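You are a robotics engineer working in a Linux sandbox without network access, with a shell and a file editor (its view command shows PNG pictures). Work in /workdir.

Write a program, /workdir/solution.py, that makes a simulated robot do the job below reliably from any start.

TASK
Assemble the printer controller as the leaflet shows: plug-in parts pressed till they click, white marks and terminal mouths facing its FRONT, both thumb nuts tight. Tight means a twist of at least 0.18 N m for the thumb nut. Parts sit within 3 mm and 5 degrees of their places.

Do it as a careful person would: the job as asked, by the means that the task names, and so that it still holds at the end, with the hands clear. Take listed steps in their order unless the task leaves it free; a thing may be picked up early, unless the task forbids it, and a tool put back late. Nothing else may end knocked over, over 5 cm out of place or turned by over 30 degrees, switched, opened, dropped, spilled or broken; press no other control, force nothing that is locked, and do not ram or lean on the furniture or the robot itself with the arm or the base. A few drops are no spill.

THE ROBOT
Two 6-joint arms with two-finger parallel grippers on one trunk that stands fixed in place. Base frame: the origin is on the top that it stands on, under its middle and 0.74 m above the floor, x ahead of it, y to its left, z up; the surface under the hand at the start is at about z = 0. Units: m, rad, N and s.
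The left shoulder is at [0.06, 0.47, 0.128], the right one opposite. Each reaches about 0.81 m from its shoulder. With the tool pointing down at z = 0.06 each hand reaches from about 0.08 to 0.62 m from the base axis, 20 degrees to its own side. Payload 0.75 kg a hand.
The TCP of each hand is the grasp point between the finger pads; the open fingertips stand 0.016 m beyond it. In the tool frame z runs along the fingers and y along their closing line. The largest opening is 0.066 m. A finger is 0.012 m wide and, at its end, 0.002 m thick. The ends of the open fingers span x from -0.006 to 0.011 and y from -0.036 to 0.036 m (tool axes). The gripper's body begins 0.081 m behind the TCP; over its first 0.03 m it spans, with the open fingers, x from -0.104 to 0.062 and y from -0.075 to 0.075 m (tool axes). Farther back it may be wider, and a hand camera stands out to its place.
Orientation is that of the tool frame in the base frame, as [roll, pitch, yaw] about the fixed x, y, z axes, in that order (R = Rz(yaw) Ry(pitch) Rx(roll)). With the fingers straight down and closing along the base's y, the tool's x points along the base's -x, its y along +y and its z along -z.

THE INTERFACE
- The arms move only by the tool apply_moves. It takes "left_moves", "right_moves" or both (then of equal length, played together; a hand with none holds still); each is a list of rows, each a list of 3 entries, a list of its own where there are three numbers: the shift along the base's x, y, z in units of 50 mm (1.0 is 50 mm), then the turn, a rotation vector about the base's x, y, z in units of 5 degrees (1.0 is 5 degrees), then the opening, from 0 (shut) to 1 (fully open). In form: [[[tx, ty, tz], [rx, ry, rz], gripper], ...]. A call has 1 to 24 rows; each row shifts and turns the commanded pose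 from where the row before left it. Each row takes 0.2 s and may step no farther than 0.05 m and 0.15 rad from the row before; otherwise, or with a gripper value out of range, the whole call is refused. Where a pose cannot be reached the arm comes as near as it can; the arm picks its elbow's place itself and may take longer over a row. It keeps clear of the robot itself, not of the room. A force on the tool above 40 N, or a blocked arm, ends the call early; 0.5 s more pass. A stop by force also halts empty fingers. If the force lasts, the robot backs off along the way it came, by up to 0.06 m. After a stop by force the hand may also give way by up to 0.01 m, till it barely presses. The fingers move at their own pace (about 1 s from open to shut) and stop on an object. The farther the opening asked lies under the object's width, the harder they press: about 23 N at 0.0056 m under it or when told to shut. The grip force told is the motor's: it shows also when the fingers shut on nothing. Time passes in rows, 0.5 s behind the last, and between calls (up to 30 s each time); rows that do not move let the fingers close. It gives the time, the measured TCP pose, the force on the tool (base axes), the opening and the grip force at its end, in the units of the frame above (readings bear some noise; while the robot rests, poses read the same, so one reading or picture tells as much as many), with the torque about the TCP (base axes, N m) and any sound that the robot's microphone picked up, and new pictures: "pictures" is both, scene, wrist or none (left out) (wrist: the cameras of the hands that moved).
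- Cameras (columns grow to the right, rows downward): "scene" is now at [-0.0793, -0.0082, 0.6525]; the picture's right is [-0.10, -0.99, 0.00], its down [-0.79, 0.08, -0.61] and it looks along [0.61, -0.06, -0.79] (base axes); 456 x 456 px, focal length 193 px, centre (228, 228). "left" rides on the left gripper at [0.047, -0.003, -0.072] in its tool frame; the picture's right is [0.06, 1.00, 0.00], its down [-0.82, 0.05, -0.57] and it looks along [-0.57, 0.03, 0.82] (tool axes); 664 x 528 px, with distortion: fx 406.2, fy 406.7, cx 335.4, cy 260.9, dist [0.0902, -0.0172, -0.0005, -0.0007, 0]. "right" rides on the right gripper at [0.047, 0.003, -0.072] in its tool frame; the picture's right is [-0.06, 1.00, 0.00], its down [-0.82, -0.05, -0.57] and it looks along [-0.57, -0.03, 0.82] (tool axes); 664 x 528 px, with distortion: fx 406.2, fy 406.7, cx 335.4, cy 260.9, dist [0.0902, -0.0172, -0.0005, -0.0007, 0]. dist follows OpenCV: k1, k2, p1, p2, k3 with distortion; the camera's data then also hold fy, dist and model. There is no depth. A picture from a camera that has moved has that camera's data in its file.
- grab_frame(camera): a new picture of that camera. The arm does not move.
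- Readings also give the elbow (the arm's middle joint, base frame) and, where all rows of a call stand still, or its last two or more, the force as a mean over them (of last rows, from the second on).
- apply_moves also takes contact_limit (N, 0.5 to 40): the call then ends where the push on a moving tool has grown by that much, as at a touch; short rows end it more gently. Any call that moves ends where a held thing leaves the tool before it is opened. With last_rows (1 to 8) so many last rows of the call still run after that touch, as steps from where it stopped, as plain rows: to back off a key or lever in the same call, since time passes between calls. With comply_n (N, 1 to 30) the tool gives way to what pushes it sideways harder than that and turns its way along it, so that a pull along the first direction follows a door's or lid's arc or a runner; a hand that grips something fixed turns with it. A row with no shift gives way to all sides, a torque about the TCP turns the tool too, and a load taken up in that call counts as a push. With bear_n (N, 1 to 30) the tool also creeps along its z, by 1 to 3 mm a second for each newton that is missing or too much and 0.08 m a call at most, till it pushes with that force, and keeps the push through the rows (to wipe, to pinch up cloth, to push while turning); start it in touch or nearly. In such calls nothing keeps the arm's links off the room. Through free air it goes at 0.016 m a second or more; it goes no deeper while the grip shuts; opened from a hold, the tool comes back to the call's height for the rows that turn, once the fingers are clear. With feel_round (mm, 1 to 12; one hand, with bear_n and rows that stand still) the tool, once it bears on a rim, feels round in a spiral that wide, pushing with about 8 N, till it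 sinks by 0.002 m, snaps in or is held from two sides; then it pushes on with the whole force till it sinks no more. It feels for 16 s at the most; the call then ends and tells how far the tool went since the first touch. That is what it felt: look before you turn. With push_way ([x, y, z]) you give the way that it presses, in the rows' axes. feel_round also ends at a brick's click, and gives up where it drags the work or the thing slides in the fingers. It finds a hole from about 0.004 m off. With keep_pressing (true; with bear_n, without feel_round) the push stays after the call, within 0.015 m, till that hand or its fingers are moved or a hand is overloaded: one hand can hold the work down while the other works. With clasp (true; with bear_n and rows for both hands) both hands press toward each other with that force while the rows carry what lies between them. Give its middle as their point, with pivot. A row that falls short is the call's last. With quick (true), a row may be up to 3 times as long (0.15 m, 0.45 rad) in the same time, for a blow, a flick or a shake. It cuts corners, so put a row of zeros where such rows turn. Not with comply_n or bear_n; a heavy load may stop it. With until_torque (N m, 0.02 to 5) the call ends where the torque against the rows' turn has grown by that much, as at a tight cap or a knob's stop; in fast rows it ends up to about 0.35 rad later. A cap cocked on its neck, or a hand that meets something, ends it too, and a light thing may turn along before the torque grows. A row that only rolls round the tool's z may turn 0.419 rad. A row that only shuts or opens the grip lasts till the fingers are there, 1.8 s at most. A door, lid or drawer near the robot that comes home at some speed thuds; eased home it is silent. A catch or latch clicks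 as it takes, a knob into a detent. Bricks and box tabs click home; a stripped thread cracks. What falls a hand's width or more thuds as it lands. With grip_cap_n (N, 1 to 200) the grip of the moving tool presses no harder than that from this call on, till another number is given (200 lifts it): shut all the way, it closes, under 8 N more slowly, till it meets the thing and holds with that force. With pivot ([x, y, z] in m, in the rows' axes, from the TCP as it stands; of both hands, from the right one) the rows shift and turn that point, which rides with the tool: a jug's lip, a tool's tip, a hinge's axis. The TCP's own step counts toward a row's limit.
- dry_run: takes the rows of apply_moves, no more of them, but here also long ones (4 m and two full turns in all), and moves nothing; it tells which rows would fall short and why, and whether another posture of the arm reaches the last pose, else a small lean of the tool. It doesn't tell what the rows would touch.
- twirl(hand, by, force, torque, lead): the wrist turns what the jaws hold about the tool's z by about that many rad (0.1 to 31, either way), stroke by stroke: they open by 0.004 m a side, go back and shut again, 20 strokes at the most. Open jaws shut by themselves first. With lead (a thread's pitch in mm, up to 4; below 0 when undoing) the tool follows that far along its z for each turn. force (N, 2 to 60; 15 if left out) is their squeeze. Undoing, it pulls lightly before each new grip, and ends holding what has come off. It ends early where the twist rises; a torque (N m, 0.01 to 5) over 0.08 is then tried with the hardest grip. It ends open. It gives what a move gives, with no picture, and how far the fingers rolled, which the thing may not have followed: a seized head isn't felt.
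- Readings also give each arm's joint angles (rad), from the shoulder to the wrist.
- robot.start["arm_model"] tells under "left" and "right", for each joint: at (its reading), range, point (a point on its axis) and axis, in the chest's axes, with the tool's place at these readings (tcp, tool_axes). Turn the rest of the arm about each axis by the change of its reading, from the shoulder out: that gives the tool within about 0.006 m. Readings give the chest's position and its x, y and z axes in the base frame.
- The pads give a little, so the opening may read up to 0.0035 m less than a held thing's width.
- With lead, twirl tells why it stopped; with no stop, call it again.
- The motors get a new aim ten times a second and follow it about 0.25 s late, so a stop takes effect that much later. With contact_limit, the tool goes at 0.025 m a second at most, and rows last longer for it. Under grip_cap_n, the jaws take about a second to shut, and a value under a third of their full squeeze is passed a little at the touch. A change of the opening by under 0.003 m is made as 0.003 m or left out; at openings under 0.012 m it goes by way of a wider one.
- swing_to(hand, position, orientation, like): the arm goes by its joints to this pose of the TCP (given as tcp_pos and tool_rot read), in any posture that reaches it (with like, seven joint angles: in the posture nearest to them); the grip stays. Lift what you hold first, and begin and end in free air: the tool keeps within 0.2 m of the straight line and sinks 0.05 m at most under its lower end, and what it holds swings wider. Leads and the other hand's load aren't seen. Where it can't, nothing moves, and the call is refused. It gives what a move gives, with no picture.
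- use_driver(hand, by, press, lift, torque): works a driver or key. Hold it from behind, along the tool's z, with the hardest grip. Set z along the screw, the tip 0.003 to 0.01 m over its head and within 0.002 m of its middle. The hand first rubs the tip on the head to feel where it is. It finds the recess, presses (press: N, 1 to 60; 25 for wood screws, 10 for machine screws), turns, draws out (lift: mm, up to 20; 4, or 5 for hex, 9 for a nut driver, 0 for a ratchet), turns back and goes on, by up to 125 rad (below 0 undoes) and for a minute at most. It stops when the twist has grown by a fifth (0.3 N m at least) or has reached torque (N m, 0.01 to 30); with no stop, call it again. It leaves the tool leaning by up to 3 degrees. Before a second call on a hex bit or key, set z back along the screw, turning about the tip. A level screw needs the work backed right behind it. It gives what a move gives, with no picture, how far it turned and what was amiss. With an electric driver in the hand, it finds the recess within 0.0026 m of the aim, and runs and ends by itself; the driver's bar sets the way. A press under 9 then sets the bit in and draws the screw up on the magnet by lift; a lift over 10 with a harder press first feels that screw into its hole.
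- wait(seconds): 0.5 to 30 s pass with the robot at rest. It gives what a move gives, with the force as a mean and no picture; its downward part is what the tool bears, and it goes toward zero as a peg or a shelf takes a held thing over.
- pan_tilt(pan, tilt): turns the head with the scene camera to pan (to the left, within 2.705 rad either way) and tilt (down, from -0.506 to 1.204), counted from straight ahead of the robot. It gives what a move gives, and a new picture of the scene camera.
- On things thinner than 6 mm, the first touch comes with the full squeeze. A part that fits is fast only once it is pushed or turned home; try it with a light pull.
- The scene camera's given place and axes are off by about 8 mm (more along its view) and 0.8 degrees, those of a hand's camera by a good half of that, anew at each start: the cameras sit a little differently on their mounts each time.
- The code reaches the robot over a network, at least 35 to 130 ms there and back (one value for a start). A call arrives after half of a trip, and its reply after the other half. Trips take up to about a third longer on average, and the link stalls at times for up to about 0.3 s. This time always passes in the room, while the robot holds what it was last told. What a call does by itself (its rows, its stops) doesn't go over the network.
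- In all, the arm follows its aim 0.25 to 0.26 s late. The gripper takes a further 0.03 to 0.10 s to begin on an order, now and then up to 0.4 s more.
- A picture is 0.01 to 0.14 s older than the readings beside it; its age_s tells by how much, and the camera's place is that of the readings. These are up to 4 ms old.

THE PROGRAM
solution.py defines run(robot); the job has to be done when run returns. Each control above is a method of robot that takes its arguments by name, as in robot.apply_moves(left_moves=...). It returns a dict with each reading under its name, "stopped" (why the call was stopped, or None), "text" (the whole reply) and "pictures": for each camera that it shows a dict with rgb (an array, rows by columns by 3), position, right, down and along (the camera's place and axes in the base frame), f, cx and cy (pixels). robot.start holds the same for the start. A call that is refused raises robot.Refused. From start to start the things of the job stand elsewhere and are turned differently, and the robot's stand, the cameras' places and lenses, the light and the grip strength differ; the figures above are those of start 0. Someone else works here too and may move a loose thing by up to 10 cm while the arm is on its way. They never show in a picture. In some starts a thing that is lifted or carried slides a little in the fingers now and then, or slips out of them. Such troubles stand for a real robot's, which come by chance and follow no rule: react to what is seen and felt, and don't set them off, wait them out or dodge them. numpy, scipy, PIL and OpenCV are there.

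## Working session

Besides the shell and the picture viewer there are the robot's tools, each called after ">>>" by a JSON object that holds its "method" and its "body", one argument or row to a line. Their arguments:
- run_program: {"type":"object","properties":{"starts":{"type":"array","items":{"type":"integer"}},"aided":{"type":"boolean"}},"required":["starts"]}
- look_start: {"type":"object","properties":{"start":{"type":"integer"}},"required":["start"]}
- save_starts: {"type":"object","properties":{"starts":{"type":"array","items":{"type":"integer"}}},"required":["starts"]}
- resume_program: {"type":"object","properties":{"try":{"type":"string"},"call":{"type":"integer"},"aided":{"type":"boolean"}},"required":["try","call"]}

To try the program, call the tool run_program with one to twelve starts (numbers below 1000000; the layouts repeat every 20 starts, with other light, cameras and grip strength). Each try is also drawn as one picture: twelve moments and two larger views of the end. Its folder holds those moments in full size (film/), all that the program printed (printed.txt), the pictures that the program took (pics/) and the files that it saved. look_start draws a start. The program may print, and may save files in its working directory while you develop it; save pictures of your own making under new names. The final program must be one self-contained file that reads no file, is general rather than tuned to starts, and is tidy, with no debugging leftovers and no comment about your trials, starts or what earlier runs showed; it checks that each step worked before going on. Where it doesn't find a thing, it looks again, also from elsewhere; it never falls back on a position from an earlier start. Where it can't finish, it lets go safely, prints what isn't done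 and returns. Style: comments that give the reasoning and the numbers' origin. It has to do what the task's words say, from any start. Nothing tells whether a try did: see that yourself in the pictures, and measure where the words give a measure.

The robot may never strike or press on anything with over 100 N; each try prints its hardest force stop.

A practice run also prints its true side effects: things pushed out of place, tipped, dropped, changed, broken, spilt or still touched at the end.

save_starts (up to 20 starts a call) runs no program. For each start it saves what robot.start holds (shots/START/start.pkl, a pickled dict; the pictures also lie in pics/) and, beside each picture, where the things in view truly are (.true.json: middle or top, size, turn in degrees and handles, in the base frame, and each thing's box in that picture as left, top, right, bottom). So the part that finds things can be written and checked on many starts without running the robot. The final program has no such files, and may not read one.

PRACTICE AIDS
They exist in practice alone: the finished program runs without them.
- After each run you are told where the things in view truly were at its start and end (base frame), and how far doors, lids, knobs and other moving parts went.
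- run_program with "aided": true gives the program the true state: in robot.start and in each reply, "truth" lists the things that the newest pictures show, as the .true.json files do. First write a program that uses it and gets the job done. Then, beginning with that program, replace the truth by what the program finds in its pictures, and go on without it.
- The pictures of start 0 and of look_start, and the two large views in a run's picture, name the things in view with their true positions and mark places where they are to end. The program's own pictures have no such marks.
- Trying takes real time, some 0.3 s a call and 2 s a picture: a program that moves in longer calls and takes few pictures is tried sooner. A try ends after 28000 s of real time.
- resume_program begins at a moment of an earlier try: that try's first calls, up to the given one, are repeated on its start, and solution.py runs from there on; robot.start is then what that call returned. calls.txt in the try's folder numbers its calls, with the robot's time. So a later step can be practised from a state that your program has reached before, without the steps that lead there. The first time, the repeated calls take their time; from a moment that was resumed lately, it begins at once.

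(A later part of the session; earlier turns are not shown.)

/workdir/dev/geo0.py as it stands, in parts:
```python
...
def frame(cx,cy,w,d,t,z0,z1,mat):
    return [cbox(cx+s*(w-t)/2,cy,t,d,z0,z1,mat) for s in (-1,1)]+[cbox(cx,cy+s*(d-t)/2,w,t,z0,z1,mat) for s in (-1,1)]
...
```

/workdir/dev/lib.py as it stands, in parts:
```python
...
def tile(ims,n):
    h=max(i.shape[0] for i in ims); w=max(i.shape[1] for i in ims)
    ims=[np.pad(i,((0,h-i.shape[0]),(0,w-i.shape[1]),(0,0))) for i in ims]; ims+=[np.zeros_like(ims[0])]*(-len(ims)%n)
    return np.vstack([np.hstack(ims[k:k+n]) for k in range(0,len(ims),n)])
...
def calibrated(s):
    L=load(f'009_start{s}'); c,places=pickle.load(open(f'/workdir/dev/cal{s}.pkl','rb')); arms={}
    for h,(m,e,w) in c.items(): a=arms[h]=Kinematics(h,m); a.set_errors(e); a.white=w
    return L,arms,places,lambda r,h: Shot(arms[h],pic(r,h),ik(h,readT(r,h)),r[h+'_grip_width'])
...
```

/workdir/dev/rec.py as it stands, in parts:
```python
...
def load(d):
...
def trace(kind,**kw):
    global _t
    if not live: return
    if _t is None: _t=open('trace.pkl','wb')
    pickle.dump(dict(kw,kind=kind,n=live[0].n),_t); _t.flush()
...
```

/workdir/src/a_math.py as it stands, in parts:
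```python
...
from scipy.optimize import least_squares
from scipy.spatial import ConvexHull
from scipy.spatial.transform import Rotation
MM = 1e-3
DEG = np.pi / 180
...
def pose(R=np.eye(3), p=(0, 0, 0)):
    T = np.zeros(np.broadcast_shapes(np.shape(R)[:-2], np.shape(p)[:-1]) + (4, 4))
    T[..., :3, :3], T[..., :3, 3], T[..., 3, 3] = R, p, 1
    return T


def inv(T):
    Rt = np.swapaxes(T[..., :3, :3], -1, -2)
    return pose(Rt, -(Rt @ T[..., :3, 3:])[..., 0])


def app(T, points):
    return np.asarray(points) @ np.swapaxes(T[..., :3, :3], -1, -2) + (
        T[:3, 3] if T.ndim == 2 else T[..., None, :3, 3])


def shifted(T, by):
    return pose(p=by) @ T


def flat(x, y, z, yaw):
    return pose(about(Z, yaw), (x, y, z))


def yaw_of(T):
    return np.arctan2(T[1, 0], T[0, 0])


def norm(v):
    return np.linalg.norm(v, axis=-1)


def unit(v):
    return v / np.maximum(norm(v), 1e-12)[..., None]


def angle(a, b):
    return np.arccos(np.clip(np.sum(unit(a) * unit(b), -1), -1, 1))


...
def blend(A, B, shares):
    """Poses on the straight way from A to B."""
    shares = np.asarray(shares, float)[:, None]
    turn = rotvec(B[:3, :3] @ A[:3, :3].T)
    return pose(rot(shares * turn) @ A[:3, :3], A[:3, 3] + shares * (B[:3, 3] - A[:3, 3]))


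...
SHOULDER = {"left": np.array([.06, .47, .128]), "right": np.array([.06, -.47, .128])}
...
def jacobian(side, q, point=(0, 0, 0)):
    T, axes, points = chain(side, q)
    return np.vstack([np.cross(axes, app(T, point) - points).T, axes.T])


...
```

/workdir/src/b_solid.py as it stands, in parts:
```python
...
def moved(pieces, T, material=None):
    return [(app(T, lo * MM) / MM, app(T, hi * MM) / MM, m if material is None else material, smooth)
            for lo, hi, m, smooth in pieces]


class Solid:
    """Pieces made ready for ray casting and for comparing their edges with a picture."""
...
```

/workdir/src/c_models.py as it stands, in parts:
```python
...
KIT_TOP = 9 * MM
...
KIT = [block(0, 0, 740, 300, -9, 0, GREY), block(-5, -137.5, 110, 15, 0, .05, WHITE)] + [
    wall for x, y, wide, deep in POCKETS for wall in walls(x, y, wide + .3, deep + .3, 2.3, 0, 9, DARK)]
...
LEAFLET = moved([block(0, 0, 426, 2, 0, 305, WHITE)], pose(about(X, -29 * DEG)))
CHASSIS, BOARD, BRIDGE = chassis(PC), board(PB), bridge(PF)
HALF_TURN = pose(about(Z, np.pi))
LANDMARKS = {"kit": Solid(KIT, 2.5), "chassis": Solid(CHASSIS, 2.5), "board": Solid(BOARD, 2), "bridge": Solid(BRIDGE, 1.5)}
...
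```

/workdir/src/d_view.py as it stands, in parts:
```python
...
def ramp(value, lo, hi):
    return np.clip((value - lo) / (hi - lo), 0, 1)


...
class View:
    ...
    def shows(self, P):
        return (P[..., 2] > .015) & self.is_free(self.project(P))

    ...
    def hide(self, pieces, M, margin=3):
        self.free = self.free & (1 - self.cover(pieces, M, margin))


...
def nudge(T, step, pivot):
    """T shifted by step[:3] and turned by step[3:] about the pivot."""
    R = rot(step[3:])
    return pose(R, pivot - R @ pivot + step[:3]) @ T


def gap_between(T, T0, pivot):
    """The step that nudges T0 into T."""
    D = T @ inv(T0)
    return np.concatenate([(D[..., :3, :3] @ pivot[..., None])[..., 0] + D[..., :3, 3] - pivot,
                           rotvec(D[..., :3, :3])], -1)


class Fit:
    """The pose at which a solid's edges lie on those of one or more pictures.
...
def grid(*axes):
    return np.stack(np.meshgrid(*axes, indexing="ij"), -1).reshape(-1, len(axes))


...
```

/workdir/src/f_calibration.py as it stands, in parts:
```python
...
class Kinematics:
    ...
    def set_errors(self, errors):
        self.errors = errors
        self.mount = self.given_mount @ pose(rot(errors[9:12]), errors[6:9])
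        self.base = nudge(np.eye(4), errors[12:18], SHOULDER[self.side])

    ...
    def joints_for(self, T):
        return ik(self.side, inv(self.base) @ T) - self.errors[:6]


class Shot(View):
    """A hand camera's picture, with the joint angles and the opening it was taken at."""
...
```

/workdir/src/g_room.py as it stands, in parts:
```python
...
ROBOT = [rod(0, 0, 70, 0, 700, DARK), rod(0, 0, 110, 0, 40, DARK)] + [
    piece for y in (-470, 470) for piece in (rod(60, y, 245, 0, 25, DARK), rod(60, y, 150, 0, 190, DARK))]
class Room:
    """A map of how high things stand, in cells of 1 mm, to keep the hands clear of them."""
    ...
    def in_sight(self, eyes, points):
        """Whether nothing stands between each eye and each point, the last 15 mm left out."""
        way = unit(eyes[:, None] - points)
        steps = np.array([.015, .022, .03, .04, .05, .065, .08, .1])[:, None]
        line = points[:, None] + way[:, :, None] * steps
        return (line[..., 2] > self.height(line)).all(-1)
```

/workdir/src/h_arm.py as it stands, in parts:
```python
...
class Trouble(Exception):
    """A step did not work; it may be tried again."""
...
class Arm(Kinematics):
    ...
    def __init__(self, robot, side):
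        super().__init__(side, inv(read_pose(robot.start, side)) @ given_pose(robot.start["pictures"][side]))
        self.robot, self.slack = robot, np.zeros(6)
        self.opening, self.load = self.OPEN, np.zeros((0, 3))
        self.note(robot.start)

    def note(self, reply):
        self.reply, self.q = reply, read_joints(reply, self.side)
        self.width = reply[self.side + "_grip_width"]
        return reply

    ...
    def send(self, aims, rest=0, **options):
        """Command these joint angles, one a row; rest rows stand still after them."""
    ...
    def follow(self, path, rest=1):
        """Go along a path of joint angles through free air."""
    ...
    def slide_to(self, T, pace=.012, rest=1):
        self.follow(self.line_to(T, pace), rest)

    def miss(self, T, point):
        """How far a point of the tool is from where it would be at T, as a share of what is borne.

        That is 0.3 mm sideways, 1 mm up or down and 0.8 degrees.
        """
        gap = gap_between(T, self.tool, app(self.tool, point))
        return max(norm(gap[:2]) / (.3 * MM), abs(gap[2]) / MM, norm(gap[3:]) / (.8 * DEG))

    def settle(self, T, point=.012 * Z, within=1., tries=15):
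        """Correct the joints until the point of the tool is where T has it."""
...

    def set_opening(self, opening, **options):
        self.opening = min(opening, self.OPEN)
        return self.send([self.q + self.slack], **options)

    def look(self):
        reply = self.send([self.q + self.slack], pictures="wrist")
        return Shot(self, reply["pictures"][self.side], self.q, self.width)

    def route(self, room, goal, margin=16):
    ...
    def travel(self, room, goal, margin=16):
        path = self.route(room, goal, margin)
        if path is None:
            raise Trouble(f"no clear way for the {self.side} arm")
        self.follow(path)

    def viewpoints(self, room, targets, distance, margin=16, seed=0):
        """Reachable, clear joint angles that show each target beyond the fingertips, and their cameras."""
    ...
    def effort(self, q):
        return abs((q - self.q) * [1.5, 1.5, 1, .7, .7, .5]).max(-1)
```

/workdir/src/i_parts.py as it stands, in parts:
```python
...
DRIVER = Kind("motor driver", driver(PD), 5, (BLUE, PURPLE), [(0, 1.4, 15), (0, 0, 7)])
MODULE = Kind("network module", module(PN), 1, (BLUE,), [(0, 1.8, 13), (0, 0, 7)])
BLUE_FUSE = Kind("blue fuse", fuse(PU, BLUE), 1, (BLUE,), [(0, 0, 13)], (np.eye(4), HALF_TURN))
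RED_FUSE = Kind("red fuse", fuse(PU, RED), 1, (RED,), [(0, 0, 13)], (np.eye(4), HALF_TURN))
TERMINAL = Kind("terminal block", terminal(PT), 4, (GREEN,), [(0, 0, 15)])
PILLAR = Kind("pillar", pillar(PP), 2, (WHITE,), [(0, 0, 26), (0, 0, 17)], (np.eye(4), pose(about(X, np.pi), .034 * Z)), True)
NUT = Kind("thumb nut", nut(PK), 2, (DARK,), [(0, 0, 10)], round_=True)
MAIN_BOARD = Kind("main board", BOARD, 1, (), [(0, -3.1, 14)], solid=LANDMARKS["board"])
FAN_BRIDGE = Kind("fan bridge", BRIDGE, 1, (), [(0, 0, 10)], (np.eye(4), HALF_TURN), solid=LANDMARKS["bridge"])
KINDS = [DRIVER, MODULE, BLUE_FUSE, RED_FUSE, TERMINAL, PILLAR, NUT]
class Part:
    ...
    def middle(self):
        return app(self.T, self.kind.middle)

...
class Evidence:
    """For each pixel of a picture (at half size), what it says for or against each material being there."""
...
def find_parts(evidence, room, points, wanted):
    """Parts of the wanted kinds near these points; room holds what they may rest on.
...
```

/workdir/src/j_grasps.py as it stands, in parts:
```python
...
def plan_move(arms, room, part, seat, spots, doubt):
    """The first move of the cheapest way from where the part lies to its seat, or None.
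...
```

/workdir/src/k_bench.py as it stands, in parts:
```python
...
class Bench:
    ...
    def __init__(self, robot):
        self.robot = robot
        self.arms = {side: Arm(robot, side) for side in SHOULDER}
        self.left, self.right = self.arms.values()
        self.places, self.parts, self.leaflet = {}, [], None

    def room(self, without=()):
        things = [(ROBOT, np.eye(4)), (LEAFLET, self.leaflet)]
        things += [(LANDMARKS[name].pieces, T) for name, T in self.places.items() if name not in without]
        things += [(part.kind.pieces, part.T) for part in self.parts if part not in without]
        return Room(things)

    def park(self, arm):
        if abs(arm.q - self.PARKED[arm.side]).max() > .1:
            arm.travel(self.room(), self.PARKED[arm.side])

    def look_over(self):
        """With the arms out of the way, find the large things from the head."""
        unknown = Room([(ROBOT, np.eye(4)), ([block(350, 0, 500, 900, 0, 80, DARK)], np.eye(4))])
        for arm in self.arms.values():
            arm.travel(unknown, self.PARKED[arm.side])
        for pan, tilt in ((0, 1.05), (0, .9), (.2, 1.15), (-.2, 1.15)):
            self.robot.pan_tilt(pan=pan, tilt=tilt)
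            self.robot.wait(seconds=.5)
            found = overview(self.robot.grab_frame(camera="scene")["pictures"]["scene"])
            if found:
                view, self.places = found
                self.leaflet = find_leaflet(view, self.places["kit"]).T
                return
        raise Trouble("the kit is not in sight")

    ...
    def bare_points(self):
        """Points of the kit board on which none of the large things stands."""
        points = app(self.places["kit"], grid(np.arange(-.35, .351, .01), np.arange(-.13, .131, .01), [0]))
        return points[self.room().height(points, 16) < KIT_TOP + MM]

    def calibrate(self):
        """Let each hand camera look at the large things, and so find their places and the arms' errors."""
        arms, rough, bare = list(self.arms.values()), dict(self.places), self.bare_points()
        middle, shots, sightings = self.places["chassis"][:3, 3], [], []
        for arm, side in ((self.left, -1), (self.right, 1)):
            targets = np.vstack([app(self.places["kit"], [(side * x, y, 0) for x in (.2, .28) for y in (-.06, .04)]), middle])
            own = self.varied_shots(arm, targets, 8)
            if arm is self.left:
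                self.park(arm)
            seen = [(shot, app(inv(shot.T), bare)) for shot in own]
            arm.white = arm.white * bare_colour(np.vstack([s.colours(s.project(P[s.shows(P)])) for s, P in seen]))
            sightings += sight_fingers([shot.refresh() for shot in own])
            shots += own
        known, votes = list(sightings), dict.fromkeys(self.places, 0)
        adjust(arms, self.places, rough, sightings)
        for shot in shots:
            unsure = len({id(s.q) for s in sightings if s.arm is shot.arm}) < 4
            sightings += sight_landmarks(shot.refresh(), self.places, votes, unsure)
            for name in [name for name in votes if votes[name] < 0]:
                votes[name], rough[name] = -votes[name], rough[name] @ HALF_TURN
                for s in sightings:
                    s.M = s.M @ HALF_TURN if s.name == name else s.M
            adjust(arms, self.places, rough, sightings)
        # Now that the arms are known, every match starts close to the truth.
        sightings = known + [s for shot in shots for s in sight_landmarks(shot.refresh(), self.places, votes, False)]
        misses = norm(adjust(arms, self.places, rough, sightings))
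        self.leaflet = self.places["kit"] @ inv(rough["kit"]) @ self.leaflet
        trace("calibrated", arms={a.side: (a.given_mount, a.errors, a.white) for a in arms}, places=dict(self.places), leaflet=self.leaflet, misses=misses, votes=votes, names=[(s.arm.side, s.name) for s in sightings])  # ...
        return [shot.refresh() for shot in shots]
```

```bash
cd /workdir && python - <<'E'
p='src/h_arm.py'; s=open(p).read()
a=s.index('    def miss'); b=s.index('    def set_opening')
s=s[:a]+'''    def settle(self, T, point=.012 * Z, side=.8 * MM, up=1.2 * MM, tries=8):
        """Correct the joints until a point of the tool is where T has it, within so much sideways and up or down."""
        trust = .003 / np.array([.1 * MM, .1 * MM, .4 * MM, .005, .005, .005])
        for left in range(tries, -1, -1):
            gap = gap_between(T, self.tool, app(self.tool, point))
            trace("settle", miss=gap, t=self.reply["clock"])  #dev
            if not left or (norm(gap[:2]) < side and abs(gap[2]) < up and norm(gap[3:]) < DEG):
                return gap[:3]
            J = jacobian(self.side, self.q + self.errors[:6], point) * trust[:, None]
            self.follow([self.q + .6 * np.linalg.solve(J.T @ J + np.eye(6), J.T @ (gap * trust))])

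    def bear(self, force, rows=5, **options):
        """Press straight down with this force; the robot does the moving."""
        self.send([self.q + self.slack] * rows, bear_n=force, push_way=[0, 0, -1], **options)
        self.slack = np.zeros(6)
        return self.reply

'''+s[b:]
s=s.replace('''        return Shot(self, reply["pictures"][self.side], self.q, self.width)
''','''        self.shot = Shot(self, reply["pictures"][self.side], self.q, self.width)
        return self.shot
''').replace("self.opening, self.load = self.OPEN, np.zeros((0, 3))","self.opening, self.load, self.shot = self.OPEN, np.zeros((0, 3)), None")
open(p,'w').write(s)

p='src/k_bench.py'; s=open(p).read()
a=s.index('        self.places, self.parts, self.leaflet = '); b=s.index('    def look_over')
s=s[:a]+'''        self.places, self.parts, self.leaflet = {}, [], None
        self.mounted, self.glances = [], 0      # pairs of a kind and its pose on the chassis

    def things(self, without=()):
        things = [(ROBOT, np.eye(4)), (LEAFLET, self.leaflet)]
        things += [(LANDMARKS[name].pieces, T) for name, T in self.places.items() if name not in without]
        things += [(kind.pieces, self.places["chassis"] @ T) for kind, T in self.mounted]
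        return things + [(part.kind.pieces, part.T) for part in self.parts if part not in without]

    def room(self, without=()):
        return Room(self.things(without))

    def park(self, arm):
        if abs(arm.q - self.PARKED[arm.side]).max() > .1:
            arm.travel(self.room(), self.PARKED[arm.side])

    def make_way_for(self, arm):
        self.park(self.left if arm is self.right else self.right)

'''+s[b:]
s=s.replace("        arms, rough, bare = list(self.arms.values()), dict(self.places), self.bare_points()\n","        arms, rough, bare = list(self.arms.values()), dict(self.places), self.bare_points()\n        kit = rough[\"kit\"]\n")
s=s.replace('''        self.leaflet = self.places["kit"] @ inv(rough["kit"]) @ self.leaflet
''','''        self.leaflet = self.places["kit"] @ (HALF_TURN if rough["kit"][:3, 0] @ kit[:3, 0] < 0 else np.eye(4)) @ inv(kit) @ self.leaflet
''')
s+='''
    def take_stock(self, shots, points):
        """Put the small parts that these pictures show at these points in the place of those known there."""
        tree = cKDTree(points[:, :2])
        self.parts = [part for part in self.parts if tree.query(part.middle[:2])[0] > 3 * MM]
        things = [(KIT[1:] if pieces is KIT else pieces, T) for pieces, T in self.things()]
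        evidence = [Evidence(shot, things) for shot in shots]
        found = find_parts(evidence, self.room(self.parts), points, KINDS)
        self.parts += [part for part in found if all(norm(part.middle - old.middle) > .009 for old in self.parts)]
        trace("stock", parts=[(p.kind.name, p.T, p.worth, p.agreed, p.lead) for p in found], shots=len(shots))  #dev

    def survey(self, arm, lower, upper, shots=()):
        """Look at every point of this stretch of table from two sides, and find the parts there."""
        self.make_way_for(arm)
        self.glances += 1
        room, rng, shots = self.room(), np.random.default_rng(self.glances), list(shots)
        points = grid(*(np.arange(a, b, .02) for a, b in zip(lower, upper)), [.015])
        points = points[room.height(points) < .012]
        arm.set_opening(arm.OPEN)
        q, cameras = arm.viewpoints(room, rng.choice(points, 1500), .23, 32, self.glances)
        cameras = np.vstack([np.reshape([shot.T for shot in shots], (-1, 4, 4)), cameras])
        P, eyes = app(inv(cameras), points), cameras[:, :3, 3]
        sees = (shots or [arm.look()])[0].shows(P) & (norm(P) < .3) & room.in_sight(eyes, points)
        ways, first, count = unit(eyes[:, None] - points), np.zeros_like(points), np.zeros(len(points))
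        chosen = []
        for k in range(len(shots) + 25):
            news = sees & (count < 2) & (np.sum(ways * first, -1) < np.cos(15 * DEG))
            if k >= len(shots):
                k = news.sum(1).argmax()
                if news[k].sum() < 3:
                    break
                chosen.append(q[k - len(shots)])
            first[news[k]] = ways[k, news[k]]
            count += news[k]
        while chosen:
            arm.travel(room, chosen.pop(arm.effort(np.array(chosen)).argmin()), 32)
            shots.append(arm.look())
        self.take_stock(shots, grid(*(np.arange(a, b, .003) for a, b in zip(lower, upper)), [0]))

    def close_shots(self, point, count=3, distance=.14):
        """Pictures of this point from near by and from sides well apart."""
        self.glances += 1
        room, options = self.room(), []
        for arm in self.arms.values():
            arm.opening = arm.OPEN
            q, cameras = arm.viewpoints(room, np.tile(point, (1500, 1)), distance, 16, self.glances)
            free = room.in_sight(cameras[:, :3, 3], point[None])[:, 0]
            out = abs(arm.q - self.PARKED[arm.side]).max() > .1
            options.append((min(free.sum(), 300) * (2.5 if out else 1), arm.side, q[free], unit(cameras[free, :3, 3] - point)))
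        _, side, q, ways = max(options, key=lambda option: option[:2])
        if not len(q):
            if distance > .25:
                raise Trouble("no way to look at a place")
            return self.close_shots(point, count, distance + .04)
        arm, shots, apart = self.arms[side], [], np.full(len(q), 40 * DEG)
        self.make_way_for(arm)
        for _ in range(count):
            k = (apart - .15 * arm.effort(q) - ramp(angle(ways, Z), 35 * DEG, 80 * DEG)).argmax()
            arm.travel(room, q[k])
            shots.append(arm.look())
            apart = np.minimum(apart, angle(ways, ways[k]))
        return shots

    def inspect(self, point, radius=.04):
        points = grid(*[np.arange(-radius, radius, .003)] * 2, [0])
        self.take_stock(self.close_shots(point), points[norm(points) < radius] + point * [1, 1, 0])

    def spots(self):
        """Free, level places to set a part down at: one that both arms reach, and one for each alone."""
        room = self.room()
        points = grid(np.arange(.12, .5, .01), np.arange(-.35, .351, .01), [0])
        points[:, 2] = room.height(points)
        ring = grid(*[np.arange(-.02, .021, .01)] * 2, [0])
        level = (room.height(points[:, None] + ring).min(1) > points[:, 2] - MM) & (points[:, 2] < KIT_TOP + MM)
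        points = points[level & (room.height(points, 32) < points[:, 2] + MM)]
        crowded = .05 * (room.height(points, 50) > points[:, 2] + .012)
        return [points[(norm(points[:, :2] - near) + crowded).argmin()] for near in ((.24, 0), (.3, -.2), (.3, .2))]
'''
open(p,'w').write(s)
E
sed -i 's/^from scipy.spatial import ConvexHull/from scipy.spatial import ConvexHull, cKDTree/' src/a_math.py
cat > src/m_job.py <<'E'


# -------------------------------------------------------------------- job

class Seat:
    """A place on the board (mm, from the middle of its top); entry is how far above it the part first meets its socket or stud."""

    def __init__(self, kind, x, y, z, entry):
        self.kind, self.on_board, self.entry = kind, pose(p=np.array([x, y, z]) * MM), entry * MM


BOARD_ON_CHASSIS = pose(p=.016 * Z)
SEATS = ([Seat(MAIN_BOARD, 0, 0, 0, 50)] + [Seat(DRIVER, x, 42, 1, 6) for x in (-54, -27, 0, 27, 54)]
         + [Seat(BLUE_FUSE, 74, -2, 1, 6.5), Seat(RED_FUSE, 46, -2, 1, 6.5), Seat(MODULE, -66, -2, 1, 6)]
         + [Seat(TERMINAL, x, -44, .5, 7) for x in (-54, -18, 18, 54)]
         + [Seat(PILLAR, x, 40, 0, 48) for x in (-84, 84)] + [Seat(FAN_BRIDGE, 0, 40, 34, 14)]
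         + [Seat(NUT, x, 40, 38, 10) for x in (-84, 84)])
LARGE = {MAIN_BOARD: "board", FAN_BRIDGE: "bridge"}


class Job(Bench):
    def __init__(self, robot):
        super().__init__(robot)
        self.done = []

    def place_of(self, seat, chassis=None):
        """Sockets are where the board has come to lie; the studs belong to the chassis."""
        board = self.mounted[0][1] if seat.entry < .008 else BOARD_ON_CHASSIS
        return (self.places["chassis"] if chassis is None else chassis) @ board @ seat.on_board

    def assembly(self):
        return Solid(CHASSIS + [piece for kind, T in self.mounted for piece in moved(kind.pieces, T)], 2)

    def sight_chassis(self, shots):
        """The chassis' pose as these pictures have it, with the small errors of the arm that took them."""
        fit = Fit(self.assembly(), shots, self.places["chassis"], (8, 5, 3, 2), (.005, .005, .001, .004, .004, .03))
        trace("chassis", T=fit.T, T0=self.places["chassis"], agreed=fit.agreed, count=fit.count)  #dev
        if fit.agreed < .45:
            raise Trouble("the chassis is not where it was")
        self.places["chassis"] = flat(*fit.T[:2, 3], KIT_TOP, yaw_of(fit.T))
        return fit.T

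    def choose(self, kind):
        """A loose part of this kind, freshly seen from near by."""
        if kind in LARGE:
            return Part(kind, self.places[LARGE[kind]])
        for _ in range(8):
            known = [part for part in self.parts if part.kind is kind]
            if not known:
                break
            point = max(known, key=lambda part: part.agreed + part.worth / 2 - part.tilt / 4 + getattr(part, "mine", 0)).middle
            self.inspect(point)
            near = [part for part in self.parts if part.kind is kind and norm(part.middle - point) < .04]
            if near:
                return min(near, key=lambda part: norm(part.middle - point))
        raise Trouble(f"no {kind.name} is in sight")

    def see_held(self, move, held):
        """A picture without the held part's pixels, and the part's pose in the tool frame.

        Between the pads it can only have slid, or turned about the closing line.
        """
        arm, solid = move.arm, move.kind.solid
        shot = arm.look()
        view = copy.copy(shot)
        view.T = arm.mount
        fit = Fit(solid, [view], held, (10, 6, 4, 3), (.0005, .0005, .0005, .015, .04, .015))
        trace("held", T=fit.T, T0=held, agreed=fit.agreed, count=fit.count, width=arm.width)  #dev
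        if arm.width < move.width - 4 * MM:
            raise Trouble(f"the {move.kind.name} is lost")
        shot.hide(move.kind.pieces, inv(arm.mount) @ fit.T)
        arm.load = app(fit.T, move.kind.skin)
        return shot, fit.T

    def backed_off(self, move, tool, by):
        """The tool pose drawn back along the fingers till their ends are this far short of the part."""
        points = app(inv(move.grasp), move.kind.skin)
        return tool @ pose(p=(points[norm(points[:, :2]) < .025, 2].min() - TIP[2] - by) * Z)

    def pick(self, part, move):
        arm, kind = move.arm, move.kind
        self.make_way_for(arm)
        arm.opening = move.width + 2 * move.gap
        arm.travel(self.room(), arm.joints_for(self.backed_off(move, move.start @ move.grasp, .02)))
        fit = Fit(kind.solid, [arm.look()], move.start, (6, 4, 3, 2), (.0007, .02))
        trace("before", T=fit.T, T0=move.start, agreed=fit.agreed, count=fit.count)  #dev
        if fit.agreed < .35:
            raise Trouble(f"the {kind.name} is not where it was")
        grip = fit.T @ move.grasp
        near = self.backed_off(move, grip, .004)
        arm.slide_to(near, .006)
        arm.settle(near, up=3 * MM)
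        for T in blend(near, grip, [.6, 1]):
            arm.slide_to(T, .004)
        arm.settle(grip, side=1.2 * MM, tries=5)
        slip = gap_between(inv(arm.tool) @ fit.T, inv(move.grasp), TIP) * [1, 0, 1, 0, 1, 0]
        arm.set_opening(0)
        trace("gripped", width=arm.width, due=move.width, slip=slip)  #dev
        self.parts = [other for other in self.parts if other is not part]
        if kind in LARGE:
            del self.places[LARGE[kind]]
        arm.slide_to(shifted(arm.tool, .03 * Z), .005)
        return self.see_held(move, nudge(inv(move.grasp), slip, TIP))[1]

    def let_go(self, move, gap):
        arm = move.arm
        arm.set_opening(move.width + 2 * gap)
        arm.load = np.zeros((0, 3))
        arm.slide_to(self.backed_off(move, arm.tool, .012), .005)

    def set_down(self, move, held):
        arm = move.arm
        tool = move.end @ inv(held)
        arm.travel(self.room(), arm.joints_for(shifted(tool, .025 * Z)))
        tool = move.end @ inv(self.see_held(move, held)[1])
        arm.slide_to(shifted(tool, .006 * Z), .005)
        arm.settle(shifted(tool, .005 * Z), side=2 * MM, up=2 * MM)
        arm.slide_to(shifted(tool, -MM * Z), .002)
        arm.settle(shifted(tool, -.5 * MM * Z), side=2 * MM, tries=3)
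        self.let_go(move, GAPS[0])
        self.parts.append(Part(move.kind, move.end))
        self.parts[-1].mine = 9

    def insert(self, seat, move, held):
        arm, kind = move.arm, move.kind
        way = inv(self.place_of(seat)) @ move.end
        place = move.end
        for height in (.02, .004):
            tool = shifted(place, (seat.entry + height) * Z) @ inv(held)
            if height > .01:
                arm.travel(self.room(), arm.joints_for(tool))
            else:
                arm.slide_to(tool, .005)
                arm.settle(tool, held[:3, 3], up=1.5 * MM)
            shot, held = self.see_held(move, held)
            place = self.place_of(seat, self.sight_chassis([shot])) @ way

        def state(what):
            T = inv(place) @ arm.tool @ held
            trace("state", what=what, T=T, text=arm.reply["text"], stopped=arm.reply["stopped"])  #dev
            return T[2, 3]

        tool = shifted(place, (seat.entry + .002) * Z) @ inv(held)
        arm.settle(tool, app(held, (inv(way) @ np.eye(4))[:3, 3]), side=.4 * MM, tries=10)
        state("hover")
        arm.slide_to(shifted(tool, -.006 * Z), .002)
        state("lowered")
        if kind is NUT:
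            arm.bear(6, feel_round=3)
            state("felt")
            for _ in range(3):
                arm.note(self.robot.twirl(hand=arm.side, by=25, lead=1, torque=.3))
                arm.slack = np.zeros(6)
                state("twirled")
                arm.look()
                if "twist" in arm.reply["text"]:
                    break
        elif seat.entry > .008:
            if state("x") > seat.entry - .002:
                arm.bear(6, feel_round=3)
                state("felt")
            arm.slide_to(shifted(arm.tool, -(state("x") + .002) * Z), .004)
            state("down")
        else:
            arm.bear(25, feel_round=3)
            state("felt")
            arm.look()
            arm.bear(28, rows=15)
            state("pressed")
        _, held = self.see_held(move, held) if kind is not NUT else (0, held)
        state("seen")
        self.let_go(move, RELEASE_GAP)
        shots = self.close_shots(app(place, kind.middle), 2, .14 if kind not in LARGE else .2)
        chassis = self.sight_chassis(shots)
        fit = Fit(kind.solid, shots, self.place_of(seat, chassis) @ way, (12, 8, 5, 3, 2))
        trace("result", T=inv(self.place_of(seat, chassis) @ way) @ fit.T, agreed=fit.agreed)  #dev
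        self.mounted.append((kind, inv(chassis) @ fit.T if kind is MAIN_BOARD else inv(chassis) @ self.place_of(seat, chassis)))

    def mount(self, seat):
        kind = seat.kind
        for attempt in range(4):
            part = self.choose(kind)
            room = self.room([part, LARGE.get(kind)])
            move = plan_move(list(self.arms.values()), room, part, self.place_of(seat), self.spots(), 0)
            if move is None:
                raise Trouble(f"no way to take the {kind.name}")
            trace("move", name=kind.name, cost=move.cost, side=move.arm.side, start=move.start, end=move.end, grasp=move.grasp, final=move.final, gap=move.gap, width=move.width, tilt=part.tilt)  #dev
            held = self.pick(part, move)
            if move.final:
                return self.insert(seat, move, held)
            self.set_down(move, held)
E
cat > dev/ck.py <<'E'
import pickle,glob,traceback
ALL=KINDS+[MAIN_BOARD,FAN_BRIDGE]
def checkpoint(b):
    r=b.right.note(b.robot.wait(seconds=.5)); b.left.note(r)
    d=dict(arms={h:(a.given_mount,a.errors,a.white,a.slack,a.opening) for h,a in b.arms.items()},places=b.places,leaflet=b.leaflet,glances=b.glances,
      parts=[(ALL.index(p.kind),p.T,p.merit,p.agreed,p.lead) for p in b.parts],mounted=[(ALL.index(k),T) for k,T in b.mounted],done=[SEATS.index(s) for s in b.done],key=np.r_[r['left_tcp_pos'],r['right_tcp_pos'],r['clock']*1e-4])
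    os.makedirs('/workdir/dev/ckpt',exist_ok=True); pickle.dump(d,open('/workdir/dev/ckpt/%d_%d.pkl'%(os.getpid(),r['clock']*10),'wb')); trace('ckpt',done=len(b.done),**{k:d[k] for k in('arms','places','leaflet','parts','mounted')})
def restore(robot):
    r=robot.start
    if r['clock']<1: return None
    key=np.r_[r['left_tcp_pos'],r['right_tcp_pos'],r['clock']*1e-4]; d=min((pickle.load(open(f,'rb')) for f in glob.glob('/workdir/dev/ckpt/*.pkl')),key=lambda d:norm(d['key']-key)); print('restored',norm(d['key']-key))
    r['pictures']={h:dict(right=X,down=Y,along=Z,position=0*X) for h in SHOULDER}; b=Job(robot)
    for h,(m,e,w,s,o) in d['arms'].items(): a=b.arms[h]; a.given_mount,a.white,a.slack,a.opening=m,w,s,o; a.set_errors(e)
    b.places,b.leaflet,b.glances=d['places'],d['leaflet'],d['glances']; b.parts=[Part(ALL[p[0]],*p[1:]) for p in d['parts']]; b.mounted=[(ALL[k],T) for k,T in d['mounted']]; b.done=[SEATS[k] for k in d['done']]
    trace('ckpt',done=len(b.done),**{k:d[k] for k in('arms','places','leaflet','parts','mounted')}); return b
E
cat > dev/x4.py <<'E'
def run(robot):
    b=restore(robot)
    if b is None:
        b=Job(robot); b.look_over(); shots=b.calibrate(); b.survey(b.right,(-.06,-.46),(.58,.2),[s for s in shots if s.arm is b.right]); del shots; checkpoint(b)
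    for k in (0,3,7,11,14):
        seat=SEATS[k]; trace('seat',k=k)
        if seat in b.done: continue
        try: b.mount(seat); b.done.append(seat)
        except Exception as e:
            trace('trouble',text=traceback.format_exc()[-600:])
            if k==0: return
            for a in b.arms.values():
                if a.opening==0: a.set_opening(.04); a.load=np.zeros((0,3)); a.slide_to(shifted(a.tool,.04*Z))
        checkpoint(b)
E
cd dev; cat > q10.py <<'E'
from lib import *
class B(Job):
    def __init__(s,arms,places,parts): s.arms,s.places,s.parts,s.leaflet,s.mounted=arms,places,parts,places['kit']@pose(p=[0,.187,-.009]),[]
for st in map(int,sys.argv[1:]):
    L,arms,places,mk=calibrated(st); parts=[Part(KINDS[k],T,0,a) for k,T,w,a in pickle.load(open(f'/tmp/parts{st}.pkl','rb')) if a>.5]; b=B(arms,places,parts)
    for seat in [SEATS[k] for k in (0,1,3,6,8,9,12,13,14,15,16,17)]:
        k=seat.kind; c=[Part(k,places[LARGE[k]])] if k in LARGE else [p for p in parts if p.kind is k]
        if not c: continue
        p=c[SEATS.index(seat)%len(c)]; t=time.time(); m=plan_move(list(arms.values()),b.room([p,LARGE.get(k)]),p,b.place_of(seat),b.spots(),0)
        print(st,k.name[:6],'tilt %d'%(p.tilt/DEG),'%.1fs'%(time.time()-t),m and '%.1f %s final %d w%.0f gap %.1f lean %d %d end tilt %d'%(m.cost,m.arm.side,m.final,m.width/MM,m.gap/MM,angle((m.start@m.grasp)[:3,2],-Z)/DEG,angle((m.end@m.grasp)[:3,2],-Z)/DEG,angle(m.end[:3,2],Z)/DEG))
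        if k is MAIN_BOARD: b.mounted.append((k,BOARD_ON_CHASSIS)); b.places={n:T for n,T in places.items() if n!='board'}
E
ls /tmp/parts*; python q10.py 2 16
```

```text
/tmp/parts10.pkl
/tmp/parts13.pkl
/tmp/parts16.pkl
/tmp/parts18.pkl
/tmp/parts19.pkl
/tmp/parts2.pkl
/tmp/parts6.pkl
/tmp/parts8.pkl
2 main b tilt 0 0.8s 0.0 left final 1 w36 gap 3.5 lean 0 0 end tilt 0
2 motor  tilt 2 2.0s 2.2 left final 1 w14 gap 3.5 lean 17 14 end tilt 0
2 motor  tilt 0 0.3s 0.2 right final 1 w15 gap 3.5 lean 7 7 end tilt 0
2 blue f tilt 86 2.9s 5.6 right final 1 w19 gap 3.5 lean 34 52 end tilt 0
2 termin tilt 88 1.7s 5.7 right final 0 w18 gap 3.5 lean 1 0 end tilt 89
2 termin tilt 89 1.7s 3.8 right final 1 w18 gap 3.5 lean 51 37 end tilt 0
2 pillar tilt 0 3.6s 1.1 right final 1 w14 gap 3.5 lean 22 22 end tilt 180
2 pillar tilt 1 2.1s 0.6 left final 1 w14 gap 3.5 lean 22 22 end tilt 180
2 fan br tilt 0 0.7s 0.1 left final 1 w40 gap 3.5 lean 7 7 end tilt 0
2 thumb  tilt 2 2.0s 2.4 right final 0 w26 gap 3.5 lean 2 0 end tilt 0
2 thumb  tilt 1 0.9s 0.3 right final 1 w26 gap 3.5 lean 1 0 end tilt 0
16 main b tilt 0 0.2s 0.0 left final 1 w36 gap 3.5 lean 0 0 end tilt 0
16 motor  tilt 2 0.2s 0.2 left final 1 w15 gap 3.5 lean 9 7 end tilt 0
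16 motor  tilt 0 0.3s 0.1 right final 1 w14 gap 3.5 lean 7 7 end tilt 0
16 blue f tilt 87 1.9s 5.1 right final 1 w19 gap 2.0 lean 34 52 end tilt 0
16 networ tilt 3 0.7s 1.3 right final 1 w20 gap 3.5 lean 5 7 end tilt 0
16 termin tilt 86 1.3s 6.2 right final 0 w18 gap 3.5 lean 10 7 end tilt 89
16 termin tilt 93 2.0s 4.3 right final 1 w18 gap 3.5 lean 55 37 end tilt 0
16 pillar tilt 70 2.2s None
16 pillar tilt 1 2.6s 0.0 right final 1 w14 gap 3.5 lean 1 0 end tilt 180
16 fan br tilt 0 0.2s 0.1 left final 1 w40 gap 3.5 lean 7 7 end tilt 0
16 thumb  tilt 1 2.0s 2.4 right final 0 w26 gap 3.5 lean 1 0 end tilt 0
16 thumb  tilt 90 1.7s 3.8 right final 0 w26 gap 3.5 lean 30 31 end tilt 27
```

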